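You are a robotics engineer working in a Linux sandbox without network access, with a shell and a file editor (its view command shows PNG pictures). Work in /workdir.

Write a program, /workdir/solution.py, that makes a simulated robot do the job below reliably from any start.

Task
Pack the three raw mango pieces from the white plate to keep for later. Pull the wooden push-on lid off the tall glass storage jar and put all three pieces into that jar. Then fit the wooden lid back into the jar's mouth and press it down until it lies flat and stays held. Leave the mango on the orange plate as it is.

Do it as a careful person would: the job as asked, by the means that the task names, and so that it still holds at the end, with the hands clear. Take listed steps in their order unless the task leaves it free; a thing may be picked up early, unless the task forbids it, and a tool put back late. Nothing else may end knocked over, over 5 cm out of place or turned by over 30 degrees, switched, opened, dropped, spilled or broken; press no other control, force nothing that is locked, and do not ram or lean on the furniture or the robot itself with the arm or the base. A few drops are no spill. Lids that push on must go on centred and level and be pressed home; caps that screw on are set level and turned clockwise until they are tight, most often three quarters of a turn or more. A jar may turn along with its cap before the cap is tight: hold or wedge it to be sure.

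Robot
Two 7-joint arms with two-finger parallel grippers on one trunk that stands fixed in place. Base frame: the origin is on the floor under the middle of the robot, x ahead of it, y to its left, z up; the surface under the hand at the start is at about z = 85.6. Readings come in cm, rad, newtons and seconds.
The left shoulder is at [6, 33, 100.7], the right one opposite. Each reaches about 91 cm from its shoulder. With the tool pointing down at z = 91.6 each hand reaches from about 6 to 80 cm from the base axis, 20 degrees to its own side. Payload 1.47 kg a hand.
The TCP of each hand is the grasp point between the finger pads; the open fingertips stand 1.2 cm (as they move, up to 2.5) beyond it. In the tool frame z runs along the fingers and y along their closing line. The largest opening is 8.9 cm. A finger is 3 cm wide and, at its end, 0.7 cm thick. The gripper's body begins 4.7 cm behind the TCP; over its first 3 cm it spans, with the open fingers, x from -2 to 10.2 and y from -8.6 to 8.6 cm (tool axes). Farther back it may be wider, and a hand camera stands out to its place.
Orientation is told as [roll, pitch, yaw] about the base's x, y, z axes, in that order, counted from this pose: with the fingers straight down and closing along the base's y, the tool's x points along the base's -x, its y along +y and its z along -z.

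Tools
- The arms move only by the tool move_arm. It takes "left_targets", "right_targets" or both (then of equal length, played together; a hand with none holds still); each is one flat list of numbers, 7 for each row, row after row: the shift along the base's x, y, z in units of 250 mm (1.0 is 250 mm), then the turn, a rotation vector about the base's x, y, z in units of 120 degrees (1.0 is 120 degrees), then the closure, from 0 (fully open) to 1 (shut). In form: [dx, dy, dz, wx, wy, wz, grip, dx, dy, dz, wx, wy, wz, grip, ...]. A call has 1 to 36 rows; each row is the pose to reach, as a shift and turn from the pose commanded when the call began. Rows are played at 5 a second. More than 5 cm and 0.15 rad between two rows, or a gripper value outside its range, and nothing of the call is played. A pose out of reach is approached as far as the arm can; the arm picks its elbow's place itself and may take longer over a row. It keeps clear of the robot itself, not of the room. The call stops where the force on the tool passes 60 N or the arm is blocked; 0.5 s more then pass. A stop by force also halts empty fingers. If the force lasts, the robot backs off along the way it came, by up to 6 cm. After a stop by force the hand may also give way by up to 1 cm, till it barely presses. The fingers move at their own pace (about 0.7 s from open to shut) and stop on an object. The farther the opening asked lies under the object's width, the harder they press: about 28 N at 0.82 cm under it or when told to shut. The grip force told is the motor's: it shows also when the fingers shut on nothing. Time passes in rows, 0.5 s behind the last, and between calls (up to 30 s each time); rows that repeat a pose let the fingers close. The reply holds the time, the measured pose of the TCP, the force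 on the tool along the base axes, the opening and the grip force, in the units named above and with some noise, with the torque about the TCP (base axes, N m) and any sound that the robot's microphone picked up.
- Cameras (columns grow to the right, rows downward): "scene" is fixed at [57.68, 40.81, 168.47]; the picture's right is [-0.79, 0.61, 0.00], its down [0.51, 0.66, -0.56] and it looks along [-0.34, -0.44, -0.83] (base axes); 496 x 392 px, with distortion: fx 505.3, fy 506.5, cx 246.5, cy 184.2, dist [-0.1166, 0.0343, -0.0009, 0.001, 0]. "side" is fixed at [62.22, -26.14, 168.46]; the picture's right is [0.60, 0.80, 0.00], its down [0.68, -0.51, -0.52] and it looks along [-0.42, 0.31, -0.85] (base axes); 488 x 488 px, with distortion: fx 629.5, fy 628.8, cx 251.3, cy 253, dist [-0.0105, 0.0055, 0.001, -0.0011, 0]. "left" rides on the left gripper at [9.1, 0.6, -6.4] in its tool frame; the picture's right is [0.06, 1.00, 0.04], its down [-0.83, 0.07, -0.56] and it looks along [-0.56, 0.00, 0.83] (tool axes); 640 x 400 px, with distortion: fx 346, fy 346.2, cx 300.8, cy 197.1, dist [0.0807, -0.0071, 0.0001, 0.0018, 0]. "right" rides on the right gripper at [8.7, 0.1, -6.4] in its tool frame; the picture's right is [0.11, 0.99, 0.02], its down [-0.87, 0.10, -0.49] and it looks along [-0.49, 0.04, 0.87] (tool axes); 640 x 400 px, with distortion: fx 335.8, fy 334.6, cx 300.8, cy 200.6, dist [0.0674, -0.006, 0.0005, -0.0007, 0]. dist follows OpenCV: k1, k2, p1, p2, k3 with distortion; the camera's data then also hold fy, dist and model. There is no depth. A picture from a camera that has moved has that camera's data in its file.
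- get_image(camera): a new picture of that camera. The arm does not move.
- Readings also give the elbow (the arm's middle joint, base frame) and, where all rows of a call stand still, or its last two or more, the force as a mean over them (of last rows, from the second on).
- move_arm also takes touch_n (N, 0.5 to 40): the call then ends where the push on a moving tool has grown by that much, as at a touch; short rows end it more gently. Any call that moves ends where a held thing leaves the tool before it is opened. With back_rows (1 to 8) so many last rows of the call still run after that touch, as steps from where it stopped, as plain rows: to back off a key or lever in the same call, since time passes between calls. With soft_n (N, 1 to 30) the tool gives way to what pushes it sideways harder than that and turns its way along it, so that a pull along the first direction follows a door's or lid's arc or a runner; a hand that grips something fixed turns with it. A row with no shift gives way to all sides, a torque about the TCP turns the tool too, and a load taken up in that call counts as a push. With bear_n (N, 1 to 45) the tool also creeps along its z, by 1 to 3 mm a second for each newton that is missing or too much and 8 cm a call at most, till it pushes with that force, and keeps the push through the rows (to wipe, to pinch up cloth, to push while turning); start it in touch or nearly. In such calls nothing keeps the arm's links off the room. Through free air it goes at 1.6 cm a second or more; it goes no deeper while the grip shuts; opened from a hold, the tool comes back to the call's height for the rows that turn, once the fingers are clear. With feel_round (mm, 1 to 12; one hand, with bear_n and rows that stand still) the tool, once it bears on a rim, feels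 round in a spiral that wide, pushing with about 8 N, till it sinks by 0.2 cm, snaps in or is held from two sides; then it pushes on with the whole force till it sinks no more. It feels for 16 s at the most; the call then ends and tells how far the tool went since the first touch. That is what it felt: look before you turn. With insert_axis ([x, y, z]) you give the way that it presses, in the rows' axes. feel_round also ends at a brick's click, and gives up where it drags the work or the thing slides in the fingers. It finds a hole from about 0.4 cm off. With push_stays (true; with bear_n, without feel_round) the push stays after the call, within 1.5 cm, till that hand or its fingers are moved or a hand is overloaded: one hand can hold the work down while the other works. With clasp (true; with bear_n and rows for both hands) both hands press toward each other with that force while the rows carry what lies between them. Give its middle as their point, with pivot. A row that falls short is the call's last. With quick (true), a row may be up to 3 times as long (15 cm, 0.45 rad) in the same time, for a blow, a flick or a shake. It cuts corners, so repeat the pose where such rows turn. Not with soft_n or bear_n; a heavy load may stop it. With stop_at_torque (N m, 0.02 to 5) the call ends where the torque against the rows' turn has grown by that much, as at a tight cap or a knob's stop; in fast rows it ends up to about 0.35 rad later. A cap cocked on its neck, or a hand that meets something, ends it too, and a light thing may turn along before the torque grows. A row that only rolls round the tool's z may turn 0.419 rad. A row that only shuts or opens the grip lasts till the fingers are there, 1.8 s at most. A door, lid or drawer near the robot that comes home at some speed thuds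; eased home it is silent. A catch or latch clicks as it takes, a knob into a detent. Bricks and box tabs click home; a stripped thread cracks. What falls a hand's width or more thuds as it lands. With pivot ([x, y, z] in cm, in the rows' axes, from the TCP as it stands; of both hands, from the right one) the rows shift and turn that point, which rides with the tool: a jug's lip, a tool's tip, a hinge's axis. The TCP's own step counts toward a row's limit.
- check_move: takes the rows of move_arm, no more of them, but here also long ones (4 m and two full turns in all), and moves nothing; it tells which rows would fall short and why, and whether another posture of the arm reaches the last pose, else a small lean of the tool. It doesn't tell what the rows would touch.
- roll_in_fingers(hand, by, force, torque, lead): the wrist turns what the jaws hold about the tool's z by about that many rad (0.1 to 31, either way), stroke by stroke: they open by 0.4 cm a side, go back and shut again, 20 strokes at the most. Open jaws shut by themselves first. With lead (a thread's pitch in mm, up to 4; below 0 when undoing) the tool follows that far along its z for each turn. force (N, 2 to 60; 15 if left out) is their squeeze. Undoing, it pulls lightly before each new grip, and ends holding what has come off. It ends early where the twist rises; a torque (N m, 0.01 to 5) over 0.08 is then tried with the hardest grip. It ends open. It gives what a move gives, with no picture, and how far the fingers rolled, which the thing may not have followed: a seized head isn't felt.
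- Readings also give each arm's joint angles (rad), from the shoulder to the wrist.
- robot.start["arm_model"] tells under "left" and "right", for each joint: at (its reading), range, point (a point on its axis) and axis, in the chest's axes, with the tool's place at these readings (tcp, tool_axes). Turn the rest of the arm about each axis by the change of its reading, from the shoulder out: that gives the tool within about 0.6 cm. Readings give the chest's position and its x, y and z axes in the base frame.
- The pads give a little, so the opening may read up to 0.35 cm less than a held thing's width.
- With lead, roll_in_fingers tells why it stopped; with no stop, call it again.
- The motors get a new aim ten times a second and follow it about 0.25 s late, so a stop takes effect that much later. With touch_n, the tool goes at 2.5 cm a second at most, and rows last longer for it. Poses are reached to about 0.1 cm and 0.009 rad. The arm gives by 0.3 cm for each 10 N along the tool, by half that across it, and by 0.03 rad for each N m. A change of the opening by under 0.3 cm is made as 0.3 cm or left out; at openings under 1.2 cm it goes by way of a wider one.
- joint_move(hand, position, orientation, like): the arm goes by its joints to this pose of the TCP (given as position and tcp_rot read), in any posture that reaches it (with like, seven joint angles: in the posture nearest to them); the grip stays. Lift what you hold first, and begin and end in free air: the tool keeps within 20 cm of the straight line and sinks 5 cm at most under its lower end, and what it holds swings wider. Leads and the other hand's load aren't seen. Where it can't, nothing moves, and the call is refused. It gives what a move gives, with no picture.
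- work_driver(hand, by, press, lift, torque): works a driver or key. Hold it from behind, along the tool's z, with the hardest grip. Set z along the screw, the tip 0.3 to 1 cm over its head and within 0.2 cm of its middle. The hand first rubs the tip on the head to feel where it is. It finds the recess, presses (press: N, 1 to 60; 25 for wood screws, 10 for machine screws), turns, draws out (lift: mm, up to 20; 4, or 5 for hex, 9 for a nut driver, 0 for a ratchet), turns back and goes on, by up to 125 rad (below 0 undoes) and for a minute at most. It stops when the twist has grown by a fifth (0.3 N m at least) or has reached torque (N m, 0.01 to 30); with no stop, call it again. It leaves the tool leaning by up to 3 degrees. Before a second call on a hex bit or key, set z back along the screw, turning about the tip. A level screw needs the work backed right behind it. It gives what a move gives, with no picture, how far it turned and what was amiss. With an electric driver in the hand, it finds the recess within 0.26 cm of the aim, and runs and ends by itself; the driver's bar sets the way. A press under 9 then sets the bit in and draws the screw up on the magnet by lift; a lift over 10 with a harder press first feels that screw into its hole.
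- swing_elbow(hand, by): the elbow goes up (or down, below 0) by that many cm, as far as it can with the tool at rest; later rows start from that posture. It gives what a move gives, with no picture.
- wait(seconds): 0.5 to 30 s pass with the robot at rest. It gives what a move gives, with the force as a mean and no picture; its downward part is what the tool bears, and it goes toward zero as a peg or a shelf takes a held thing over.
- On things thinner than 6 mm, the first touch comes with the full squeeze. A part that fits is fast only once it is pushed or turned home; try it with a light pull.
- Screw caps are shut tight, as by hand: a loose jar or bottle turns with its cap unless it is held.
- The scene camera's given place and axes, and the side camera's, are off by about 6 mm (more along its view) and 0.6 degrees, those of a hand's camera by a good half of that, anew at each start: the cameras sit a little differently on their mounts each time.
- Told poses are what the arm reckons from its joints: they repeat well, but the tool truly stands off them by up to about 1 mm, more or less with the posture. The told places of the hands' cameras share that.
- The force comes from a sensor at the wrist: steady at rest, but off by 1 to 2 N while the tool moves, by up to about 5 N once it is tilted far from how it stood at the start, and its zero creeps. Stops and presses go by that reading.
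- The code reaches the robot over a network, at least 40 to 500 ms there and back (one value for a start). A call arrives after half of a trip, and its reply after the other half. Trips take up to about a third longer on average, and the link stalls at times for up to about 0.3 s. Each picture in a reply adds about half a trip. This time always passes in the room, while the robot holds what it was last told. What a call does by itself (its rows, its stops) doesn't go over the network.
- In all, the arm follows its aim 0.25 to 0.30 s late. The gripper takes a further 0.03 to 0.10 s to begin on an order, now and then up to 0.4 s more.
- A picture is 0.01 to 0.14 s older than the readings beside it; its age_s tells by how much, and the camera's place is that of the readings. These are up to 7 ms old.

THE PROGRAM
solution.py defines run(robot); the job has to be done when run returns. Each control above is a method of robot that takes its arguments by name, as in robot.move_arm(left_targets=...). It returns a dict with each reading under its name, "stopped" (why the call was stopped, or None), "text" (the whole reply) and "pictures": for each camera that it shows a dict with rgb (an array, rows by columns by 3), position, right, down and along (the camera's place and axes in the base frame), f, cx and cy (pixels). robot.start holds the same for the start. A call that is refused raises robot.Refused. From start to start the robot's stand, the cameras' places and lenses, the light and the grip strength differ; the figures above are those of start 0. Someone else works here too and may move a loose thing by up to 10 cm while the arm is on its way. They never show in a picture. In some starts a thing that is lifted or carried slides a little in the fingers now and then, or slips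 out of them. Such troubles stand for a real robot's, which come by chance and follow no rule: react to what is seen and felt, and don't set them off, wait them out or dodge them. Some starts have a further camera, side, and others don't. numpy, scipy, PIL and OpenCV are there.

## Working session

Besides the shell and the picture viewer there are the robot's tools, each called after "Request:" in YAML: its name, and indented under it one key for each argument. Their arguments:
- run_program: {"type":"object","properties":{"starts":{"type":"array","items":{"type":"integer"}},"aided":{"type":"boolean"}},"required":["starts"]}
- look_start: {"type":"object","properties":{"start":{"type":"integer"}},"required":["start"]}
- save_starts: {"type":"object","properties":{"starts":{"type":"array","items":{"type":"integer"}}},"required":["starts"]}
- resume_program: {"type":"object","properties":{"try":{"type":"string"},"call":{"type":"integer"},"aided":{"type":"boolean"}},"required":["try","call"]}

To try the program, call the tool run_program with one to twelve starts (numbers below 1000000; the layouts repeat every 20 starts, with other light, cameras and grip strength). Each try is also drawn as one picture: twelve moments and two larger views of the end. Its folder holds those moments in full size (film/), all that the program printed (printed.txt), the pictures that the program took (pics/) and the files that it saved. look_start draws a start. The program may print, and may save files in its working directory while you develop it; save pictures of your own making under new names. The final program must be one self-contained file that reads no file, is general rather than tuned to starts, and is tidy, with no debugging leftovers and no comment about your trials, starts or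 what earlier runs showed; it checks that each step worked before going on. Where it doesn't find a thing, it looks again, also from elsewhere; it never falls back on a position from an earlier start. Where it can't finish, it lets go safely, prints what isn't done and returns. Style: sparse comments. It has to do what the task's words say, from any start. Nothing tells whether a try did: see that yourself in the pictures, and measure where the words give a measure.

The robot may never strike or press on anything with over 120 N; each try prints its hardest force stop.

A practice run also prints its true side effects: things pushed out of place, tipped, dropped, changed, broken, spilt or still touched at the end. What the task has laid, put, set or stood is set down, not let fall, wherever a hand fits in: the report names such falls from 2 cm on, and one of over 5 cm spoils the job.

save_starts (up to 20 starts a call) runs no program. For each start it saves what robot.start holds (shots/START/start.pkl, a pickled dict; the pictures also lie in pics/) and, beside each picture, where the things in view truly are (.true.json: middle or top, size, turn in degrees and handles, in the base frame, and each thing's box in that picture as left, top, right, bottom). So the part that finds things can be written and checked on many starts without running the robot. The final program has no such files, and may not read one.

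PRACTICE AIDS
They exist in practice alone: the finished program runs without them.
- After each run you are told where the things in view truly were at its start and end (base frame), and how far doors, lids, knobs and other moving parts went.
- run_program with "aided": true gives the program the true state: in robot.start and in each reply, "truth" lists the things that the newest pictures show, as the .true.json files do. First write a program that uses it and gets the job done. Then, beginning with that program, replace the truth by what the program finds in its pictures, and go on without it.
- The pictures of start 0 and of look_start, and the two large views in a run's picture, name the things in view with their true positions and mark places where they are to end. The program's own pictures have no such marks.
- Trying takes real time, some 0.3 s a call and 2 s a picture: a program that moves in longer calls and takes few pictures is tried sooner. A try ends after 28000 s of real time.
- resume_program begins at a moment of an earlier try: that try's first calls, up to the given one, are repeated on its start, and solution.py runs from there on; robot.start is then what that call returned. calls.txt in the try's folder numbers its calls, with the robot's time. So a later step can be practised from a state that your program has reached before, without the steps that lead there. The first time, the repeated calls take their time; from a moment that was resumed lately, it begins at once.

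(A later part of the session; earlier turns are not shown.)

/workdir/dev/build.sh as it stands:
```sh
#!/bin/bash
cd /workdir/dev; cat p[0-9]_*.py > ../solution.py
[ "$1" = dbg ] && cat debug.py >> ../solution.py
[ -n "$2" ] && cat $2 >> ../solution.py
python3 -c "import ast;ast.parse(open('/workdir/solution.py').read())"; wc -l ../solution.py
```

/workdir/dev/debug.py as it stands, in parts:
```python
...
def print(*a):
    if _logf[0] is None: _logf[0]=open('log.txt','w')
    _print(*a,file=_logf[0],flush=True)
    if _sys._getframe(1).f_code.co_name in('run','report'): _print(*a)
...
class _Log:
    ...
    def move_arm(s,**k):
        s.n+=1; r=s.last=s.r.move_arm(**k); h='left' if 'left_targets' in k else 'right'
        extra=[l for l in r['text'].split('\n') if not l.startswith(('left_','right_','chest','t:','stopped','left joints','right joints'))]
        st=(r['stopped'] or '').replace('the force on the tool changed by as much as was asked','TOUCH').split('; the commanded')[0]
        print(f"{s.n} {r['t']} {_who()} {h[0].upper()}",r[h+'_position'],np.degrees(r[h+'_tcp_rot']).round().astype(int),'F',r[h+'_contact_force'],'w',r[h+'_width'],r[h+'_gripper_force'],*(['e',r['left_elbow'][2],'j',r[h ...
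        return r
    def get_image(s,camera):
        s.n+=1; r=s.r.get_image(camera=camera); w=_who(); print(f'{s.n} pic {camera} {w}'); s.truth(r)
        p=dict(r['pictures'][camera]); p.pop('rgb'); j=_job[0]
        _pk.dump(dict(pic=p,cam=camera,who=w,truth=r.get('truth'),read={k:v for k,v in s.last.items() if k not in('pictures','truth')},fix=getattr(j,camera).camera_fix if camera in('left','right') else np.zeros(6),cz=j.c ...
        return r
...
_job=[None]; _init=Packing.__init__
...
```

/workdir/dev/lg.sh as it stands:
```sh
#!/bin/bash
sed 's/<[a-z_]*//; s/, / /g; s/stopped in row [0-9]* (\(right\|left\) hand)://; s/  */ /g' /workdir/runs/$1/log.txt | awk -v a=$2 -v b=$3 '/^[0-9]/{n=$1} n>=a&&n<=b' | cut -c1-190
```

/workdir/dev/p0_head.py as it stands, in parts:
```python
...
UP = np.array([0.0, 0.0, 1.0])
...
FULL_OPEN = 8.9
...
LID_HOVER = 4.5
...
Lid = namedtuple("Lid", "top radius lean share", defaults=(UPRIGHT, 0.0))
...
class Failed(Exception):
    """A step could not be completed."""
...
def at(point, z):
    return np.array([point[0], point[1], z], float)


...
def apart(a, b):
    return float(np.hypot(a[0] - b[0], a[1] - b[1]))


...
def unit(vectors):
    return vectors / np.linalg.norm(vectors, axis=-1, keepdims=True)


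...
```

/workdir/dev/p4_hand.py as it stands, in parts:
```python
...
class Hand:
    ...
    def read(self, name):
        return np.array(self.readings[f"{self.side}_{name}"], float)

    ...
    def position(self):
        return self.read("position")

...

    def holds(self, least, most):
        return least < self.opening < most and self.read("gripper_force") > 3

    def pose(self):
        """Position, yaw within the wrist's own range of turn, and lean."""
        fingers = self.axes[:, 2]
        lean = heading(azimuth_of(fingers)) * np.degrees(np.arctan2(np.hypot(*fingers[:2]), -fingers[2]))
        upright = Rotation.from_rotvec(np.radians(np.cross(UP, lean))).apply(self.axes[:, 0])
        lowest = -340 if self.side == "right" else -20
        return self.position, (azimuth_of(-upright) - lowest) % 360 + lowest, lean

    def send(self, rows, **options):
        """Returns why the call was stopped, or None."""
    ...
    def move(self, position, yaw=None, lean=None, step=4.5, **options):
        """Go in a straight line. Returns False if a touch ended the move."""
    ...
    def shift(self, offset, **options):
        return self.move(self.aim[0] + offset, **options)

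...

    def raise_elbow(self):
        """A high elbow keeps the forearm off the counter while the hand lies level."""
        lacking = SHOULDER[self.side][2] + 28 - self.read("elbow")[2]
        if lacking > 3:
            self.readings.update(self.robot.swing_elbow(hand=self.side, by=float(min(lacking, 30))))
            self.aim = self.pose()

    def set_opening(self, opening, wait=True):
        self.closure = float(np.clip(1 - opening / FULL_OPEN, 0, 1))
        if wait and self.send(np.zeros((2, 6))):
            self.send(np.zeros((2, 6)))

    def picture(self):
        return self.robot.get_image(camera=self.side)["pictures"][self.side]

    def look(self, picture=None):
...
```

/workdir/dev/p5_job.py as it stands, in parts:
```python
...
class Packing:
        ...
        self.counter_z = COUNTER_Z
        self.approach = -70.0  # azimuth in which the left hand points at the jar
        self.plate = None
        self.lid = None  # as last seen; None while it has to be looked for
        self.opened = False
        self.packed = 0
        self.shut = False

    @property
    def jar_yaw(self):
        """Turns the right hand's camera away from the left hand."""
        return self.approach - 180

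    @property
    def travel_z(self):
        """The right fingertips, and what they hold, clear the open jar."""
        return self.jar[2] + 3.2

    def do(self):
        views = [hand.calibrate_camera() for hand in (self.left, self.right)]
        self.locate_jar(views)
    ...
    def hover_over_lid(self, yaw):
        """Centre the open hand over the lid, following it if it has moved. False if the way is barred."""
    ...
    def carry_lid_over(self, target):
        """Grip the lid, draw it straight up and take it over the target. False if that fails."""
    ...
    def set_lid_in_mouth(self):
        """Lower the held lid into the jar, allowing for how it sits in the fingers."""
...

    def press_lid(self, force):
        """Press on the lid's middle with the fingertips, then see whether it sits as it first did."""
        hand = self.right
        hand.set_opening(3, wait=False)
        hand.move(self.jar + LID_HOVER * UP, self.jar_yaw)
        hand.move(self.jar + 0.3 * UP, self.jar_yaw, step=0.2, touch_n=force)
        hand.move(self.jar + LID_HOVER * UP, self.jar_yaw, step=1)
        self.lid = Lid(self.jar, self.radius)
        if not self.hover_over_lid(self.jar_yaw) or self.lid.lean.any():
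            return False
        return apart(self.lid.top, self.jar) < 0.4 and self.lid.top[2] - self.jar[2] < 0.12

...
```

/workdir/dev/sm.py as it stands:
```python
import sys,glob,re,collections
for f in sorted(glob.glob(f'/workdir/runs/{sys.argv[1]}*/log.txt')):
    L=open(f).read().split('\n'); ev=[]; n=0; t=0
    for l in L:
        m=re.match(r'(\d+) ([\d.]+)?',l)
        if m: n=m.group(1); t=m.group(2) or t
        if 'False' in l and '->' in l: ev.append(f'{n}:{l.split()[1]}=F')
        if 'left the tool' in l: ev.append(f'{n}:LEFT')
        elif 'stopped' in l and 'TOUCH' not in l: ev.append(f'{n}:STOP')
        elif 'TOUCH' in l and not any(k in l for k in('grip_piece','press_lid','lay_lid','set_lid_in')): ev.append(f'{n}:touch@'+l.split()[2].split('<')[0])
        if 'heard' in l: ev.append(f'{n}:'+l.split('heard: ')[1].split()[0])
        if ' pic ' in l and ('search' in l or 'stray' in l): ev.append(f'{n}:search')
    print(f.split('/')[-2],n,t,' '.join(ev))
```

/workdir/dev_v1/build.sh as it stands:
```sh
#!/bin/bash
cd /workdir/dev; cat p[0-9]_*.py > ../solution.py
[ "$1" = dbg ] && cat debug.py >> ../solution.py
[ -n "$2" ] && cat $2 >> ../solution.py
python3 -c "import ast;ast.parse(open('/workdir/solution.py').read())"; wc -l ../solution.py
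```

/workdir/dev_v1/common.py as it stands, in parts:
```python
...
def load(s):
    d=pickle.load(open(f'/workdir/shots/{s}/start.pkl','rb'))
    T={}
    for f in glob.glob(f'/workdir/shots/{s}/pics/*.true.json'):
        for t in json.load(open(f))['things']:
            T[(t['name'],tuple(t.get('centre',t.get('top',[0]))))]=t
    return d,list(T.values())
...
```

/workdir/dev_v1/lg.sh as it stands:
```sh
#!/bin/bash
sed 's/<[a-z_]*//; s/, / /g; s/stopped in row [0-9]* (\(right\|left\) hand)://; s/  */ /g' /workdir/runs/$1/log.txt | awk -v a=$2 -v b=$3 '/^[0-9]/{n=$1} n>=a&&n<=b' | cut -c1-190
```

```bash
cd /workdir/dev; python3 sm.py 012; ./lg.sh 012_start34 20 34;  ./lg.sh 012_start34 112 136; grep -n "60\b" ../runs/012_start34/calls.txt | head -5; ls ../runs/012_start34 | grep -v pkl
```

```text
012_start21 132 215.8 25:pop 125:snap
012_start22 130 241.2 25:pop 123:snap
012_start26 130 230.6 25:pop 123:snap
012_start27 130 222.4 25:pop 118:snap
012_start28 130 267.9 25:pop 118:snap
012_start29 130 215.0 25:pop 123:snap
012_start30 130 257.0 25:pop 123:snap
012_start31 130 211.4 25:pop 123:snap
012_start32 132 239.3 25:pop 125:snap
012_start33 129 221.8 24:pop 122:snap
012_start34 135 250.3 26:pop 126:press_lid=F 128:STOP 128:snap
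012_start36 129 255.6 24:pop 122:snap
20 43.5 over_lid R [39.19 -1.62 103.08] [ 0 0 99] F [0.0 0.0 0.2] w 8.88 0.1 e 130.31 
21 pic right hover_over_lid
 -> track_lid ([39.27 -1.67 98.57] 4.24 [0. 0. 0.] 0.99)
 -> hover_over_lid True
22 45.9 over_lid R [39.24 -1.72 100.53] [ 0 0 99] F [-0.1 0.2 0.1] w 8.88 0.2 e 130.22 
23 48.2 over_lid R [39.19 -1.7 98.22] [ 0 0 99] F [0.1 0.1 0.1] w 8.88 0.0 e 130.19 
24 50.1 grip_lid R [39.28 -1.69 98.33] [ 0 0 99] F [0.3 0.1 0.2] w 8.44 27.5 e 130.19 
25 pic right lid_in_hand
 -> lid_in_hand [-0.02 -0.02 0.38]
26 52.9 carry_lid_over R [39.18 -1.71 101.83] [ 0 0 99] F [-0.1 0.3 -0.4] w 8.44 27.2 e 130.29 heard: pop
27 56.3 carry_lid_over R [45.45 -40.88 101.75] [ 0 0 99] F [0.1 0.0 -0.1] w 8.44 27.6 e 130.4 
 -> carry_lid_over True
28 58.2 lay_lid_down R [45.43 -41.03 94.09] [ 0 0 99] F [0.1 0.1 -0.4] w 8.44 27.6 e 130.51 
29 62.5 lay_lid_down R [45.49 -40.96 87.82] [ 0 0 99] F [-0.2 0.0 0.6] w 8.44 27.8 e 130.4 TOUCH
30 63.9 lay_lid_down R [45.49 -40.95 87.82] [ 0 0 99] F [0.0 0.2 0.4] w 8.88 0.0 e 130.4 
31 65.5 lay_lid_down R [45.36 -40.93 101.75] [ 0 0 99] F [0.1 0.0 0.0] w 8.88 0.1 e 130.39 
 -> lay_lid_down True
32 67.0 view_of R [34.69 -30.89 104.38] [ 0 0 99] F [0.0 0.4 0.0] w 8.88 0.0 e 126.8 
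33 pic right view_of
 -> find_plate ([ 35.45 -24.44 85.56] 0.96)
 -> pieces_in (([ 35.81 -20.68 86.66] 260.00 1.20 1.97) ([ 38. -27.91 86.66] 265.00 1.18 1.95) ([ 31.14 -26.15 86.66] 250.00 1.16 1.39))
34 69.2 pick_piece R [35.32 -17.64 101.74] [ 0 0 99] F [0.1 0.2 0.1] w 8.88 0.1 e 128.1 
112 207.5 grip_lid R [45.41 -40.92 87.5] [ 0 0 99] F [0.1 0.3 0.0] w 8.44 28.3 e 130.4 
113 209.8 carry_lid_over R [45.39 -40.91 90.97] [ 0 0 99] F [0.1 0.0 -0.2] w 8.44 28.2 e 130.48 
114 211.2 carry_lid_over R [45.38 -40.95 101.76] [ 0 0 99] F [0.3 0.1 -0.3] w 8.44 27.8 e 130.39 
115 214.6 carry_lid_over R [39.24 -1.76 101.78] [ 0 0 99] F [0.2 0.0 0.1] w 8.44 27.9 e 130.29 
 -> carry_lid_over True
116 pic right lid_in_hand
 TRUE lid [39.3 -1.9 101.1] top 102.4 yaw -76.0 tilt 0
 -> lid_in_hand [-0.01 -0.06 0.78]
117 217.1 set_lid_in_mouth R [39.26 -1.74 99.2] [ 0 0 99] F [0.0 0.1 0.0] w 8.44 27.9 e 130.21 
118 219.5 set_lid_in_mouth R [39.23 -1.71 98.35] [ 0 0 99] F [-0.2 0.1 0.8] w 8.44 28.1 e 130.19 TOUCH
119 221.7 set_lid_in_mouth R [39.22 -1.7 98.35] [ 0 0 99] F [0.2 0.0 0.2] w 8.88 0.0 e 130.19 
120 224.5 over_lid R [39.22 -1.66 103.04] [ 0 0 99] F [0.1 0.3 0.2] w 8.88 0.1 e 130.3 
121 pic right hover_over_lid
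 TRUE lid [39.2 -1.6 97.4] top 98.7 yaw -75.0 tilt 0
 -> track_lid ([39.18 -1.51 98.69] 4.24 [0. 0. 0.] 0.97)
 -> hover_over_lid True
 -> set_lid_in_mouth True
122 226.4 press_lid R [39.24 -1.68 103.03] [ 0 0 99] F [0.1 0.2 0.3] w 2.99 0.0 e 130.3 
123 230.9 press_lid R [39.27 -1.59 101.15] [ 0 0 99] F [-0.7 -0.1 2.6] w 3.04 0.0 e 130.2 TOUCH
124 232.1 press_lid R [39.22 -1.78 103.01] [ 0 0 99] F [-0.2 0.2 0.2] w 3.04 0.0 e 130.32 
125 233.4 over_lid R [39.2 -1.77 103.05] [ 0 0 99] F [0.1 0.1 0.3] w 8.88 0.0 e 130.32 
126 pic right hover_over_lid
 TRUE glass storage jar [39.1 -1.6 91.3] top 97.0 yaw -77.0 tilt 0
 -> track_lid ([39.2 -1.5 98.69] 4.24 [0. 0. 0.] 0.98)
 -> hover_over_lid True
 -> press_lid False
127 235.2 press_lid R [39.19 -1.77 103.05] [ 0 0 99] F [0.2 0.0 0.1] w 2.99 0.0 e 130.32 
128 240.2 press_lid R [39.35 -1.61 101.05] [ 0 0 99] F [-0.4 -0.5 2.0] w 2.99 0.3 e 130.2 the force on the tool passed its limit at 60 N (the readings are from after the stop) heard: snap st
129 241.6 press_lid R [39.25 -1.76 103.05] [ 0 0 99] F [0.0 0.1 0.0] w 2.97 0.0 e 130.3 stops so far: 1 the hardest at 60 N
130 243.1 over_lid R [39.23 -1.74 103.03] [ 0 0 99] F [0.1 0.4 0.1] w 8.88 0.1 e 130.3 stops so far: 1 the hardest at 60 N
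131 pic right hover_over_lid
 -> track_lid ([39.13 -1.39 98.57] 4.24 [0. 0. 0.] 0.98)
 -> hover_over_lid True
 -> press_lid True
132 245.2 withdraw_right R [30.96 -15.43 105.97] [ 0 0 99] F [0.2 0.4 0.1] w 8.88 0.1 e 126.8 stops so far: 1 the hardest at 60 N
133 246.6 release_jar L [39.12 -1.06 93.02] [165 90 -96] F [-0.3 0.0 0.1] w 8.88 0.1 e 128.91 j [1.196 0.178 -0.834 2.651 2.105 1.499 -2.756] stops so far: 1 the hardest at 60 N
134 248.7 release_jar L [37.63 8.11 93.02] [170 90 -91] F [-0.1 -0.2 0.2] w 8.88 0.1 e 129.7 j [1.021 0.073 -0.984 2.758 1.775 1.566 -2.793] stops so far: 1 the hardest at 60 N
135 250.3 withdraw_left L [37.66 8.11 107.57] [ 156 90 -105] F [-0.4 -0.1 0.1] w 8.88 0.1 e 126.6 j [0.885 -0.641 -0.702 2.752 1.56 0.984 -2.323] stops so far: 1 the hardest at 60 N
The mango is packed and the lid is home.
60:60 111.7 s move_arm
calls.txt
film
film.png
log.txt
pics
printed.txt
solution.py
```

```bash
cd /workdir/dev; python3 - <<'E'
import pickle,glob
for f in sorted(glob.glob('/workdir/runs/01[012]*/c*.pkl')):
    d=pickle.load(open(f,'rb'))['read']
    if 'heard' in d['text']:
        print(f,[k for k in d]); print(d['text']); print({k:v for k,v in d.items() if 'hear' in k or 'sound' in k}); break
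E
sed -n 259,300p ../dev_v1/p5_job.py; grep -h -o "heard: .*" ../runs/*/log.txt | cut -c1-60 | sort | uniq -c
```

```text
/workdir/runs/010_start15/c034.pkl ['stopped', 'text', 't', 'left_position', 'left_tcp_rot', 'left_contact_force', 'left_mean force', 'left_moment', 'left_width', 'left_gripper_force', 'left_joint angles', 'left_elbow', 'right_position', 'right_tcp_rot', 'right_contact_force', 'right_mean force', 'right_moment', 'right_width', 'right_gripper_force', 'right_joint angles', 'right_elbow', "right joints allow a turn about the tool's z of", 'chest position', 'chest axes', 'heard']
t: 64.0
left_position: [59.46, -0.79, 94.12]
left_tcp_rot: [2.386, 1.571, -1.894]
left_contact_force: [-0.5, 0.8, 1.6]
left_mean force: [-0.39, 0.75, 1.16]
left_moment: [0.34, 0.11, -0.03]
left_width: 8.48
left_gripper_force: 28.1
left_joint angles: [0.501, 0.429, -0.206, 2.145, 2.258, 1.251, -2.648]
left_elbow: [21.3, 25.89, 125.19]
right_position: [59.58, -1.09, 99.56]
right_tcp_rot: [0.002, 0.002, 2.004]
right_contact_force: [0.4, 0.6, 2.7]
right_mean force: [0.22, 0.35, 2.07]
right_moment: [-0.03, 0.02, 0.0]
right_width: 8.4
right_gripper_force: 28.0
right_joint angles: [0.71, 0.56, -0.258, 1.208, 0.136, 1.393, 1.602]
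right_elbow: [21.9, -21.08, 122.81]
right joints allow a turn about the tool's z of: [1.571, -4.887]
chest position: [-0.02, 0.0, 100.7]
chest axes: [[1.0, 0.0, 0.0001], [0.0, 1.0, 0.0], [-0.0001, 0.0, 1.0]]
heard: pop
{'heard': 'pop'}
    def close_jar(self):
        hand = self.right
        top = self.grip_lid(self.lid, self.jar_yaw)
        if top is None:
            raise Failed("the lid could not be gripped")
        hand.move(at(top, self.travel_z), self.jar_yaw, least_lean(at(top, self.travel_z)))
        hand.move(at(self.seat, self.travel_z), self.jar_yaw)
        hand.move(self.seat + 1.4 * UP, self.jar_yaw)
        self.held_lid_offset()
        self.readings["sounds"] = ""
        hand.move(self.seat - 0.8 * UP, self.jar_yaw, step=0.15, touch_n=12)
        hand.set_opening(FULL_OPEN)
        hand.move(self.jar + LID_HOVER * UP, self.jar_yaw)
        self.track_lid([hand.look()], self.jar)
        hand.set_opening(3)
        hand.move(self.jar, self.jar_yaw, step=0.2, touch_n=25)
        hand.move(self.jar + LID_HOVER * UP, self.jar_yaw)

    # ------------------------------------------------------------ the pieces

    def pieces_in(self, view, near):
        return [piece for piece in find_pieces(view, near, self.counter_z)
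                if apart(piece.middle, self.jar) > self.radius + 0.3]

    def fill_jar(self):
        for _ in range(10):
            if self.packed == 3:
                return
            pieces = self.pieces_in(self.survey(), self.plate)
            pieces = [piece for piece in pieces if apart(piece.middle, self.plate) < PLATE_RADIUS - 1]
            if not pieces:
                return
            if self.pick_piece(max(pieces, key=lambda piece: piece.strength)) and self.put_piece_in():
                self.packed += 1

    def piece_yaw(self, piece):
        return (piece.lengthwise - self.jar_yaw + 75) % 180 - 75 + self.jar_yaw

    def pick_piece(self, piece):
        hand = self.right
        hand.closure = 1 - 3.8 / FULL_OPEN
        for _ in range(3):
     43 heard: pop
     37 heard: snap
      1 heard: snap stops so far: 1, the hardest at 60 N
      1 heard: thud
```

```bash
cd /workdir/dev; cat > ../solution.py <<'E'
import numpy as np
def run(robot):
    g=1-3/8.9
    def show(r): print(r['t'],r['right_position'],r['right_contact_force'],r.get('right_mean force'),r['right_width'],r['stopped'],r.get('heard'),[l for l in r['text'].split('\n') if not l.startswith(('left','right','chest','t:'))])
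    rows=[v for i in range(1,15) for v in (0,0,-0.2*i/25,0,0,0,g)]
    show(robot.move_arm(right_targets=rows,touch_n=3))
    for f in (20,30,38,45):
        show(robot.move_arm(right_targets=[0,0,0,0,0,0,g]*10,bear_n=f))
    show(robot.move_arm(right_targets=[0,0,1/25,0,0,0,g]))
E
```

```text
(no output)
```

Request:
resume_program:
  try: "012_start34"
  call: 122
  aided: true

```text
start 34: the program ran to its end; ended at 241 s after 6 calls; force stops 0; side effects: store jar is still touched; store jar/cap is still touched; picture: runs/013_start34/film.png
truly, at the start (base frame, cm): glass storage jar middle [39.3, -1.8, 91.3], turned -76.0 degrees; raw mango piece middle [35.8, -20.6, 86.9], turned -97.0 degrees; raw mango piece middle [38.0, -28.0, 86.7], turned -97.0 degrees; raw mango piece middle [31.1, -26.2, 86.8], turned -97.0 degrees; lid middle [39.3, -1.8, 97.3], turned -76.0 degrees; side plate middle [35.3, -24.6, 86.6], turned -97.0 degrees; raw mango piece middle [55.0, 8.3, 87.4], turned 86.0 degrees; raw mango piece middle [56.0, 6.1, 87.4], turned 102.0 degrees; raw mango piece middle [54.1, 7.4, 86.6], turned -79.0 degrees; raw mango piece middle [54.2, 9.3, 86.7], turned 105.0 degrees; pickle jar lid middle [55.5, -30.7, 95.1], turned -63.0 degrees; raw mango piece middle [55.2, 4.7, 86.6], turned -130.0 degrees; raw mango piece middle [56.5, 4.1, 87.2], turned -160.0 degrees; raw mango piece middle [56.4, 9.8, 87.2], turned -24.0 degrees; raw mango piece middle [54.7, 11.4, 86.5], turned 56.0 degrees; raw mango piece middle [55.2, 7.7, 86.5], turned -76.0 degrees
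truly, at the end (base frame, cm): glass storage jar middle [39.2, -1.4, 91.3], turned -78.0 degrees; raw mango piece middle [40.7, -1.7, 86.5], turned -91.0 degrees; raw mango piece middle [39.0, -2.4, 86.6], turned -88.0 degrees; raw mango piece middle [37.3, -3.1, 86.6], turned 13.0 degrees; lid middle [39.2, -1.4, 97.3], turned -76.0 degrees; raw mango piece middle [55.2, 4.7, 86.6], turned -130.0 degrees; raw mango piece middle [54.1, 7.4, 86.6], turned -79.0 degrees; raw mango piece middle [56.5, 4.1, 87.2], turned -160.0 degrees; raw mango piece middle [56.0, 6.1, 87.4], turned 102.0 degrees; raw mango piece middle [55.0, 8.3, 87.4], turned 86.0 degrees; raw mango piece middle [54.2, 9.3, 86.7], turned 105.0 degrees; raw mango piece middle [55.2, 7.7, 86.5], turned -76.0 degrees; raw mango piece middle [57.0, 3.1, 86.4], turned 0.0 degrees; raw mango piece middle [57.5, 1.8, 86.7], turned -17.0 degrees; raw mango piece middle [56.2, 6.5, 86.4], turned -132.0 degrees; raw mango piece middle [56.9, 5.0, 86.5], turned 76.0 degrees
229.5 [39.27, -1.63, 101.17] [0.2, 0.3, 0.7] None 2.99 stopped in row 12 (right hand): the force on the tool changed by as much as was asked; the commanded pose now lies on the row's line, as far along as the tool got None ["stopped in row 12 (right hand): the force on the tool changed by as much as was asked; the commanded pose now lies on the row's line, as far along as the tool got"]
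232.8 [39.33, -1.5, 101.17] [-4.0, -3.7, 20.6] [-3.52, -2.76, 18.14] 2.71 None None []
235.6 [39.35, -1.47, 101.14] [-5.9, -3.8, 29.8] [-5.64, -4.19, 28.93] 2.83 None None []
237.5 [39.44, -1.45, 101.07] [-0.9, -1.1, 2.8] [-7.81, -5.86, 35.86] 2.69 stopped in row 7 (right hand): the held thing left the tool; the commanded pose is now the measured one snap ['heard: snap', 'stopped in row 7 (right hand): the held thing left the tool; the commanded pose is now the measured one']
240.3 [39.42, -1.38, 101.06] [-13.1, -10.6, 44.0] [-10.07, -8.53, 36.94] 2.88 None None []
241.2 [39.35, -1.38, 101.07] [-8.6, -4.6, 27.1] None 2.71 None None []
```

```bash
cd /workdir/dev; python3 - <<'E'
import re
p=open('p4_hand.py').read()
p=p.replace('''    def raise_elbow(self):''','''    def press(self, force):
        """Push along the fingers with that force, then lift off."""
        self.send(np.zeros((12, 6)), bear_n=force)
        self.shift(3.5 * UP, step=1)
        self.aim = self.pose()

    def raise_elbow(self):''')
p=p.replace('''        return self.robot.get_image(camera=self.side)["pictures"][self.side]
''','''        self.readings.update(self.robot.get_image(camera=self.side))
        return self.readings["pictures"][self.side]
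''')
p=p.replace('''    def holds(self, least, most):''','''    @property
    def last_sound(self):
        return str(self.readings.get("heard") or "nothing").split()[-1]

    def holds(self, least, most):''')
open('p4_hand.py','w').write(p)
p=open('p5_job.py').read()
a=p.index('    def press_lid(self'); b=p.index('    # ------------------------------------------------------------ the pieces')
p=p[:a]+'''    def press_lid(self):
        """Press on the lid's middle till it snaps in, then see whether it sits as it first did."""
        hand = self.right
        hand.set_opening(3, wait=False)
        hand.move(self.jar + LID_HOVER * UP, self.jar_yaw)
        for force in (22, 35, 45):
            hand.move(self.jar + 1.5 * UP, self.jar_yaw, step=0.3, touch_n=3)
            hand.press(force)
            if hand.last_sound == "snap":
                break
        self.lid = Lid(self.jar, self.radius)
        if not self.hover_over_lid(self.jar_yaw) or self.lid.lean.any():
            return False
        allowed = 0.35 if hand.last_sound == "snap" else 0.04
        return apart(self.lid.top, self.jar) < 0.7 and self.lid.top[2] - self.jar[2] < allowed

    def close_jar(self):
        for _ in range(6):
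            self.shut = self.carry_lid_over(self.jar) and self.set_lid_in_mouth() and self.press_lid()
            if self.shut:
                return
        raise Failed("the lid did not go home")

'''+p[b:]
open('p5_job.py','w').write(p)
E
python3 - <<'E'
import glob,re,numpy as np
for f in sorted(glob.glob('/workdir/runs/0[01]*/log.txt')):
    L=open(f).read().split('\n'); n=0; jar=None; out=[]; pcs=[]
    for l in L:
        m=re.match(r'(\d+) ',l)
        if m: n=int(m.group(1))
        m=re.match(r'\s+TRUE (.*?) (\[.*?\])',l)
        if m:
            c=np.array(eval(m.group(2)))
            if m.group(1)=='glass storage jar': jar=c
            if 'mango' in m.group(1) and np.hypot(*(c-jar)[:2])>4.2: pcs.append((n,list(map(float,c))))
    if len(pcs)>3: print(f.split('/')[-2],pcs)
E
```

```text
006_start1 [(0, [55.2, -17.2, 86.7]), (0, [59.7, -23.4, 86.6]), (0, [52.6, -23.9, 86.6]), (71, [52.6, -23.6, 86.6])]
006_start16 [(0, [49.4, -11.6, 87.6]), (0, [53.1, -18.3, 87.5]), (0, [46.0, -18.0, 87.5]), (64, [52.8, -17.1, 87.5]), (64, [52.0, -19.2, 87.5]), (78, [52.5, -16.8, 87.5]), (78, [51.3, -19.1, 87.5]), (92, [52.1, -16.3, 87.5]), (92, [50.6, -18.6, 87.5])]
006_start2 [(0, [36.7, -18.7, 88.1]), (0, [39.1, -26.0, 87.9]), (0, [32.2, -24.3, 87.9]), (46, [36.9, -18.5, 88.1]), (60, [39.2, -15.4, 88.1]), (60, [39.4, -23.1, 87.9]), (60, [32.8, -21.0, 87.9]), (116, [33.2, -20.5, 87.9]), (130, [33.2, -19.9, 87.9]), (144, [33.1, -19.5, 87.9])]
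006_start4 [(0, [38.1, -14.2, 86.5]), (0, [40.8, -21.4, 86.4]), (0, [33.8, -20.1, 86.4]), (84, [40.6, -21.6, 86.4])]
007_start16 [(0, [49.4, -11.6, 87.6]), (0, [53.1, -18.3, 87.5]), (0, [46.0, -18.0, 87.5]), (100, [49.1, -11.7, 87.6])]
```

```bash
cd /workdir/dev; cat > x_drop.py <<'E'

# ---- experiment: let things go on the way
_reach=Hand.reach; _plan={}
def _dropping(self,position,yaw,**o):
    who=_sys._getframe(1).f_code.co_name; j=_job[0]
    if not _plan:
        rng=np.random.default_rng(int(abs(np.sum(self.robot.start['pictures']['right']['position']))*1e4))
        _plan.update(open=rng.uniform(*OPEN) if OPEN else None,close=rng.uniform(*CLOSE) if CLOSE else None,piece=rng.uniform(*PIECE) if PIECE else None,n=rng.integers(3)); report(_plan)
    key=None
    if who=='carry_lid_over': key='close' if apart(position,j.jar)<1 else 'open'
    if who=='put_piece_in' and j.packed==_plan['n']: key='piece'
    if key and _plan[key] is not None:
        d=_plan[key]; _plan[key]=None
        far=position if key=='open' else self.position
        _reach(self,at(j.jar+min(d,apart(far,j.jar))*unit(at(far-j.jar,0)),position[2]),yaw)
        c=self.closure; self.set_opening(min(self.opening+1,FULL_OPEN)); print('    DROPPED',key,d); self.set_opening(FULL_OPEN*(1-c))
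    return _reach(self,position,yaw,**o)
def report(*a): print(*a)
Hand.reach=_dropping
_run2=run
def run(robot):
    _plan.clear(); _run2(robot)
E
(cat x_drop.py; echo "OPEN=(10,30); CLOSE=(1,10); PIECE=(3,14)") > /tmp/x.py; ./build.sh dbg /tmp/x.py
```

```text
1197 ../solution.py
```

Request:
run_program:
  starts: [37,38,39,40,42,43]
  aided: true

```text
start 37: the program ran to its end; ended at 545 s after 316 calls; force stops 0; side effects: none; picture: runs/014_start37/film.png
truly, at the start (base frame, cm): glass storage jar middle [36.9, 5.5, 91.9], turned -78.0 degrees; raw mango piece middle [35.6, -12.2, 87.5], turned -70.0 degrees; raw mango piece middle [40.8, -17.9, 87.4], turned -70.0 degrees; raw mango piece middle [33.9, -19.3, 87.4], turned -70.0 degrees; lid middle [36.9, 5.5, 97.9], turned -78.0 degrees; pickle jar lid middle [57.1, -19.6, 95.7], turned -48.0 degrees; side plate middle [37.0, -16.0, 87.2], turned -70.0 degrees; pickle jar middle [57.1, -19.6, 91.1], turned -48.0 degrees; raw mango piece middle [51.2, 19.2, 88.0], turned 95.0 degrees; raw mango piece middle [52.5, 17.2, 88.0], turned 111.0 degrees; raw mango piece middle [50.4, 18.1, 87.2], turned -71.0 degrees; raw mango piece middle [50.2, 20.1, 87.3], turned 114.0 degrees; raw mango piece middle [53.3, 15.3, 87.8], turned -151.0 degrees; raw mango piece middle [52.0, 15.7, 87.2], turned -121.0 degrees; raw mango piece middle [52.3, 20.9, 87.8], turned -16.0 degrees; raw mango piece middle [51.5, 18.6, 87.1], turned -67.0 degrees
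truly, at the end (base frame, cm): glass storage jar middle [37.0, 5.6, 91.9], turned -78.0 degrees; raw mango piece middle [38.3, 6.6, 87.2], turned 89.0 degrees; raw mango piece middle [35.0, 7.4, 87.2], turned -56.0 degrees; raw mango piece middle [36.0, 3.4, 87.2], turned -93.0 degrees; lid middle [37.1, 5.3, 98.9], turned 103.0 degrees; side plate middle [36.8, -15.9, 87.2], turned -72.0 degrees; raw mango piece middle [51.2, 19.2, 88.0], turned 95.0 degrees; raw mango piece middle [50.4, 18.1, 87.2], turned -71.0 degrees; raw mango piece middle [50.2, 20.1, 87.3], turned 114.0 degrees; raw mango piece middle [52.5, 17.2, 88.0], turned 111.0 degrees; raw mango piece middle [52.0, 15.7, 87.2], turned -121.0 degrees; raw mango piece middle [51.5, 18.6, 87.1], turned -67.0 degrees; raw mango piece middle [50.4, 22.2, 87.1], turned 64.0 degrees; raw mango piece middle [51.5, 20.0, 87.1], turned 179.0 degrees; raw mango piece middle [52.3, 20.9, 87.8], turned -16.0 degrees; raw mango piece middle [53.3, 15.3, 87.8], turned -151.0 degrees
{'open': 28.310277661115602, 'close': 5.101970704641814, 'piece': 4.475620316518743, 'n': 1}
Stopped: the lid could not be located.
Not done: pressing the lid home.

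start 38: the program ran to its end; ended at 417 s after 216 calls; force stops 0; side effects: none; picture: runs/014_start38/film.png
truly, at the start (base frame, cm): glass storage jar middle [39.5, 4.8, 91.4], turned -89.0 degrees; raw mango piece middle [39.4, -15.4, 87.0], turned -96.0 degrees; raw mango piece middle [41.5, -22.8, 86.9], turned -96.0 degrees; raw mango piece middle [34.7, -20.9, 86.9], turned -96.0 degrees; lid middle [39.5, 4.8, 97.4], turned -89.0 degrees; side plate middle [38.9, -19.4, 86.7], turned -96.0 degrees
truly, at the end (base frame, cm): glass storage jar middle [39.4, 4.8, 91.4], turned -89.0 degrees; raw mango piece middle [69.2, -4.0, 86.0], turned 126.0 degrees; raw mango piece middle [39.8, 4.1, 86.7], turned -74.0 degrees; raw mango piece middle [41.3, 4.6, 86.7], turned -20.0 degrees; lid middle [40.1, -18.4, 87.6], turned 147.0 degrees; side plate middle [38.7, -19.7, 86.7], turned -97.0 degrees; pickle jar lid middle [61.0, -22.4, 95.2], turned -117.0 degrees; pickle jar middle [61.0, -22.4, 90.6], turned -117.0 degrees; raw mango piece middle [55.6, 17.6, 87.5], turned 92.0 degrees; raw mango piece middle [54.8, 16.5, 86.7], turned -73.0 degrees; raw mango piece middle [54.7, 18.5, 86.8], turned 111.0 degrees; raw mango piece middle [56.8, 15.5, 87.5], turned 108.0 degrees; raw mango piece middle [55.9, 16.9, 86.6], turned -69.0 degrees; raw mango piece middle [56.2, 14.0, 86.7], turned -124.0 degrees; raw mango piece middle [56.0, 18.4, 86.7], turned 177.0 degrees; raw mango piece middle [56.8, 19.1, 87.3], turned -18.0 degrees
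truly, parts that move: kitchen scale tare button slides from 0 (shut) to 2 (open) mm: -0 at the start, -0 to -0 on the way, -0 at the end
{'open': 15.244166001759357, 'close': 5.039518168768065, 'piece': 5.547165708434853, 'n': 0}
Stopped: the lid was not found.
Not done: packing the mango (2 of 3 pieces put in); pressing the lid home.

start 39: the program ran to its end; ended at 489 s after 319 calls; force stops 0; side effects: none; picture: runs/014_start39/film.png
truly, at the start (base frame, cm): glass storage jar middle [40.4, 7.5, 92.5], turned -73.0 degrees; raw mango piece middle [38.4, -9.5, 88.1], turned -97.0 degrees; raw mango piece middle [40.5, -16.9, 87.9], turned -97.0 degrees; raw mango piece middle [33.7, -15.0, 88.0], turned -97.0 degrees; lid middle [40.4, 7.5, 98.5], turned -73.0 degrees; side plate middle [37.9, -13.5, 87.8], turned -97.0 degrees; pickle jar lid middle [59.2, -19.3, 96.3], turned -99.0 degrees; pickle jar middle [59.2, -19.3, 91.7], turned -99.0 degrees; teaspoon middle [59.8, -11.0, 87.5], turned 4.0 degrees; mixing spoon middle [60.0, -1.9, 87.7], turned -8.0 degrees
truly, at the end (base frame, cm): glass storage jar middle [40.2, 7.8, 92.5], turned -73.0 degrees; raw mango piece middle [39.5, 6.8, 87.8], turned -67.0 degrees; raw mango piece middle [39.9, 10.6, 87.7], turned -29.0 degrees; raw mango piece middle [41.3, 6.6, 87.8], turned -73.0 degrees; pickle jar lid middle [59.2, -19.3, 96.3], turned -99.0 degrees; lid middle [40.4, 7.6, 99.4], turned 67.0 degrees; pickle jar middle [59.2, -19.3, 91.7], turned -99.0 degrees; teaspoon middle [59.8, -11.0, 87.5], turned 4.0 degrees; mixing spoon middle [60.0, -1.9, 87.7], turned -8.0 degrees; side plate middle [37.8, -13.5, 87.8], turned -98.0 degrees; raw mango piece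 middle [55.4, 20.2, 88.6], turned 92.0 degrees; raw mango piece middle [54.5, 19.2, 87.8], turned -73.0 degrees; raw mango piece middle [54.4, 21.1, 87.9], turned 111.0 degrees; raw mango piece middle [56.5, 18.1, 88.6], turned 108.0 degrees; raw mango piece middle [54.7, 23.2, 87.7], turned 62.0 degrees; raw mango piece middle [55.6, 19.6, 87.7], turned -69.0 degrees
truly, parts that move: kitchen scale tare button slides from 0 (shut) to 2 (open) mm: -0 at the start, -0 to -0 on the way, -0 at the end
{'open': 29.054831733928825, 'close': 6.849727860762985, 'piece': 12.97731914355902, 'n': 1}
Stopped: the lid was not found.
Not done: pressing the lid home.

start 40: the program ran to its end; ended at 354 s after 217 calls; force stops 0; side effects: none; picture: runs/014_start40/film.png
truly, at the start (base frame, cm): glass storage jar middle [39.0, 11.0, 91.3], turned -77.0 degrees; raw mango piece middle [37.0, -5.6, 87.0], turned -69.0 degrees; raw mango piece middle [42.3, -11.1, 86.8], turned -69.0 degrees; raw mango piece middle [35.4, -12.7, 86.8], turned -69.0 degrees; lid middle [39.0, 11.0, 97.3], turned -77.0 degrees; raw mango piece middle [52.3, 24.3, 87.5], turned 97.0 degrees; raw mango piece middle [51.6, 23.2, 86.7], turned -68.0 degrees; raw mango piece middle [51.3, 25.2, 86.7], turned 117.0 degrees; raw mango piece middle [53.7, 22.3, 87.4], turned 113.0 degrees; raw mango piece middle [51.4, 27.2, 86.6], turned 67.0 degrees; raw mango piece middle [53.3, 20.8, 86.7], turned -118.0 degrees; raw mango piece middle [53.4, 26.0, 87.3], turned -13.0 degrees; raw mango piece middle [52.6, 23.7, 86.5], turned -64.0 degrees; raw mango piece middle [54.6, 20.5, 87.3], turned -149.0 degrees; raw mango piece middle [52.6, 25.1, 86.6], turned -178.0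 degrees; side plate middle [38.5, -9.4, 86.6], turned -69.0 degrees
truly, at the end (base frame, cm): glass storage jar middle [39.0, 11.1, 91.3], turned -76.0 degrees; raw mango piece middle [39.1, 9.5, 86.6], turned -60.0 degrees; raw mango piece middle [37.0, 9.2, 86.6], turned -180.0 degrees; raw mango piece middle [36.7, 13.0, 86.9], turned 65.0 degrees; lid middle [37.8, -9.6, 87.5], turned 57.0 degrees; side plate middle [38.4, -9.4, 86.6], turned -69.0 degrees; pickle jar lid middle [59.6, -14.5, 95.2], turned -114.0 degrees; raw mango piece middle [52.3, 24.3, 87.5], turned 97.0 degrees; raw mango piece middle [51.6, 23.2, 86.7], turned -68.0 degrees; raw mango piece middle [51.3, 25.2, 86.7], turned 117.0 degrees; raw mango piece middle [53.7, 22.3, 87.4], turned 113.0 degrees; raw mango piece middle [51.4, 27.2, 86.6], turned 67.0 degrees; raw mango piece middle [52.6, 23.7, 86.5], turned -64.0 degrees; raw mango piece middle [53.3, 20.8, 86.7], turned -118.0 degrees; raw mango piece middle [52.6, 25.1, 86.6], turned -178.0 degrees; raw mango piece middle [53.4, 26.0, 87.3], turned -13.0 degrees
truly, parts that move: kitchen scale tare button slides from 0 (shut) to 2 (open) mm: -0 at the start, -0 to -0 on the way, -0 at the end
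{'open': 14.911972805728936, 'close': 6.045271210060308, 'piece': 9.379510428281648, 'n': 2}
Stopped: the lid was not found.
Not done: pressing the lid home.

start 42: the program ran to its end; ended at 413 s after 251 calls; force stops 0; side effects: none; picture: runs/014_start42/film.png
truly, at the start (base frame, cm): glass storage jar middle [40.6, -0.9, 92.5], turned -88.0 degrees; raw mango piece middle [36.7, -18.7, 88.1], turned -95.0 degrees; raw mango piece middle [39.1, -26.0, 87.9], turned -95.0 degrees; raw mango piece middle [32.2, -24.3, 87.9], turned -95.0 degrees; lid middle [40.6, -0.9, 98.5], turned -88.0 degrees; raw mango piece middle [55.6, 7.7, 87.8], turned -81.0 degrees; raw mango piece middle [56.6, 8.7, 88.6], turned 85.0 degrees; raw mango piece middle [55.7, 9.7, 87.9], turned 104.0 degrees; raw mango piece middle [57.5, 6.5, 88.6], turned 101.0 degrees; raw mango piece middle [56.7, 5.0, 87.8], turned -131.0 degrees; raw mango piece middle [58.0, 4.4, 88.4], turned -161.0 degrees; raw mango piece middle [56.7, 8.0, 87.7], turned -77.0 degrees; raw mango piece middle [56.3, 11.7, 87.7], turned 55.0 degrees; raw mango piece middle [57.0, 9.4, 87.7], turned 170.0 degrees; raw mango piece middle [58.0, 10.1, 88.4], turned -25.0 degrees; raw mango piece middle [57.7, 6.8, 87.6], turned -133.0 degrees
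truly, at the end (base frame, cm): glass storage jar middle [40.6, -0.8, 92.5], turned -88.0 degrees; raw mango piece middle [43.6, -1.6, 87.7], turned -120.0 degrees; raw mango piece middle [38.9, 0.1, 87.6], turned -62.0 degrees; raw mango piece middle [41.7, -1.2, 87.8], turned 3.0 degrees; lid middle [40.6, -0.8, 98.5], turned -65.0 degrees; side plate middle [36.2, -22.7, 87.8], turned -95.0 degrees; raw mango piece middle [56.6, 8.7, 88.6], turned 85.0 degrees; raw mango piece middle [55.7, 9.7, 87.9], turned 104.0 degrees; raw mango piece middle [55.6, 7.7, 87.8], turned -81.0 degrees; raw mango piece middle [56.3, 11.7, 87.7], turned 55.0 degrees; raw mango piece middle [57.5, 6.5, 88.6], turned 101.0 degrees; raw mango piece middle [56.7, 8.0, 87.7], turned -77.0 degrees; raw mango piece middle [56.7, 5.0, 87.8], turned -131.0 degrees; raw mango piece middle [57.0, 9.4, 87.7], turned 170.0 degrees; raw mango piece middle [58.0, 10.1, 88.4], turned -25.0 degrees; raw mango piece middle [58.0, 4.4, 88.4], turned -161.0 degrees
truly, parts that move: kitchen scale tare button slides from 0 (shut) to 2 (open) mm: -0 at the start, -0 to -0 on the way, -0 at the end
{'open': 20.69364588101466, 'close': 1.3855896377209742, 'piece': 10.473536939343536, 'n': 2}
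The mango is packed and the lid is home.

start 43: the program ran to its end; ended at 491 s after 300 calls; force stops 0; side effects: none; picture: runs/014_start43/film.png
truly, at the start (base frame, cm): glass storage jar middle [36.3, 7.1, 92.5], turned -112.0 degrees; raw mango piece middle [32.6, -12.0, 88.1], turned -89.0 degrees; raw mango piece middle [35.7, -19.1, 88.0], turned -89.0 degrees; raw mango piece middle [28.7, -18.1, 88.0], turned -89.0 degrees; lid middle [36.3, 7.1, 98.5], turned -112.0 degrees; pickle jar lid middle [53.3, -23.5, 96.4], turned -114.0 degrees; side plate middle [32.6, -16.1, 87.8], turned -89.0 degrees; pickle jar middle [53.3, -23.5, 91.7], turned -114.0 degrees; raw mango piece middle [52.5, 17.1, 88.6], turned 86.0 degrees; raw mango piece middle [51.6, 18.1, 87.9], turned 106.0 degrees; raw mango piece middle [51.6, 16.1, 87.8], turned -79.0 degrees; raw mango piece middle [53.5, 14.9, 88.6], turned 102.0 degrees; raw mango piece middle [52.2, 20.1, 87.8], turned 56.0 degrees; raw mango piece middle [53.8, 18.5, 88.4], turned -24.0 degrees; raw mango piece middle [52.7, 16.5, 87.7], turned -75.0 degrees; raw mango piece middle [52.8, 13.4, 87.8], turned -129.0 degrees
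truly, at the end (base frame, cm): glass storage jar middle [36.1, 7.0, 92.5], turned -112.0 degrees; raw mango piece middle [34.2, 6.7, 87.8], turned 131.0 degrees; raw mango piece middle [37.9, 6.0, 87.9], turned -121.0 degrees; raw mango piece middle [35.0, 7.9, 88.0], turned 178.0 degrees; pickle jar lid middle [53.3, -23.5, 96.4], turned -114.0 degrees; lid middle [36.1, 6.9, 99.5], turned 130.0 degrees; pickle jar middle [53.3, -23.5, 91.7], turned -114.0 degrees; teaspoon middle [54.9, -14.4, 87.5], turned 3.0 degrees; mixing spoon middle [52.6, -7.6, 87.7], turned -12.0 degrees; raw mango piece middle [51.6, 18.1, 87.9], turned 106.0 degrees; raw mango piece middle [51.6, 16.1, 87.8], turned -79.0 degrees; raw mango piece middle [53.5, 14.9, 88.6], turned 102.0 degrees; raw mango piece middle [52.2, 20.1, 87.8], turned 56.0 degrees; raw mango piece middle [52.7, 16.5, 87.7], turned -75.0 degrees; raw mango piece middle [52.8, 13.4, 87.8], turned -129.0 degrees; raw mango piece middle [54.0, 12.9, 88.5], turned -159.0 degrees
{'open': 23.087714115439333, 'close': 4.369246556795909, 'piece': 8.14937968168507, 'n': 0}
Stopped: the lid was not found.
Not done: pressing the lid home.
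```

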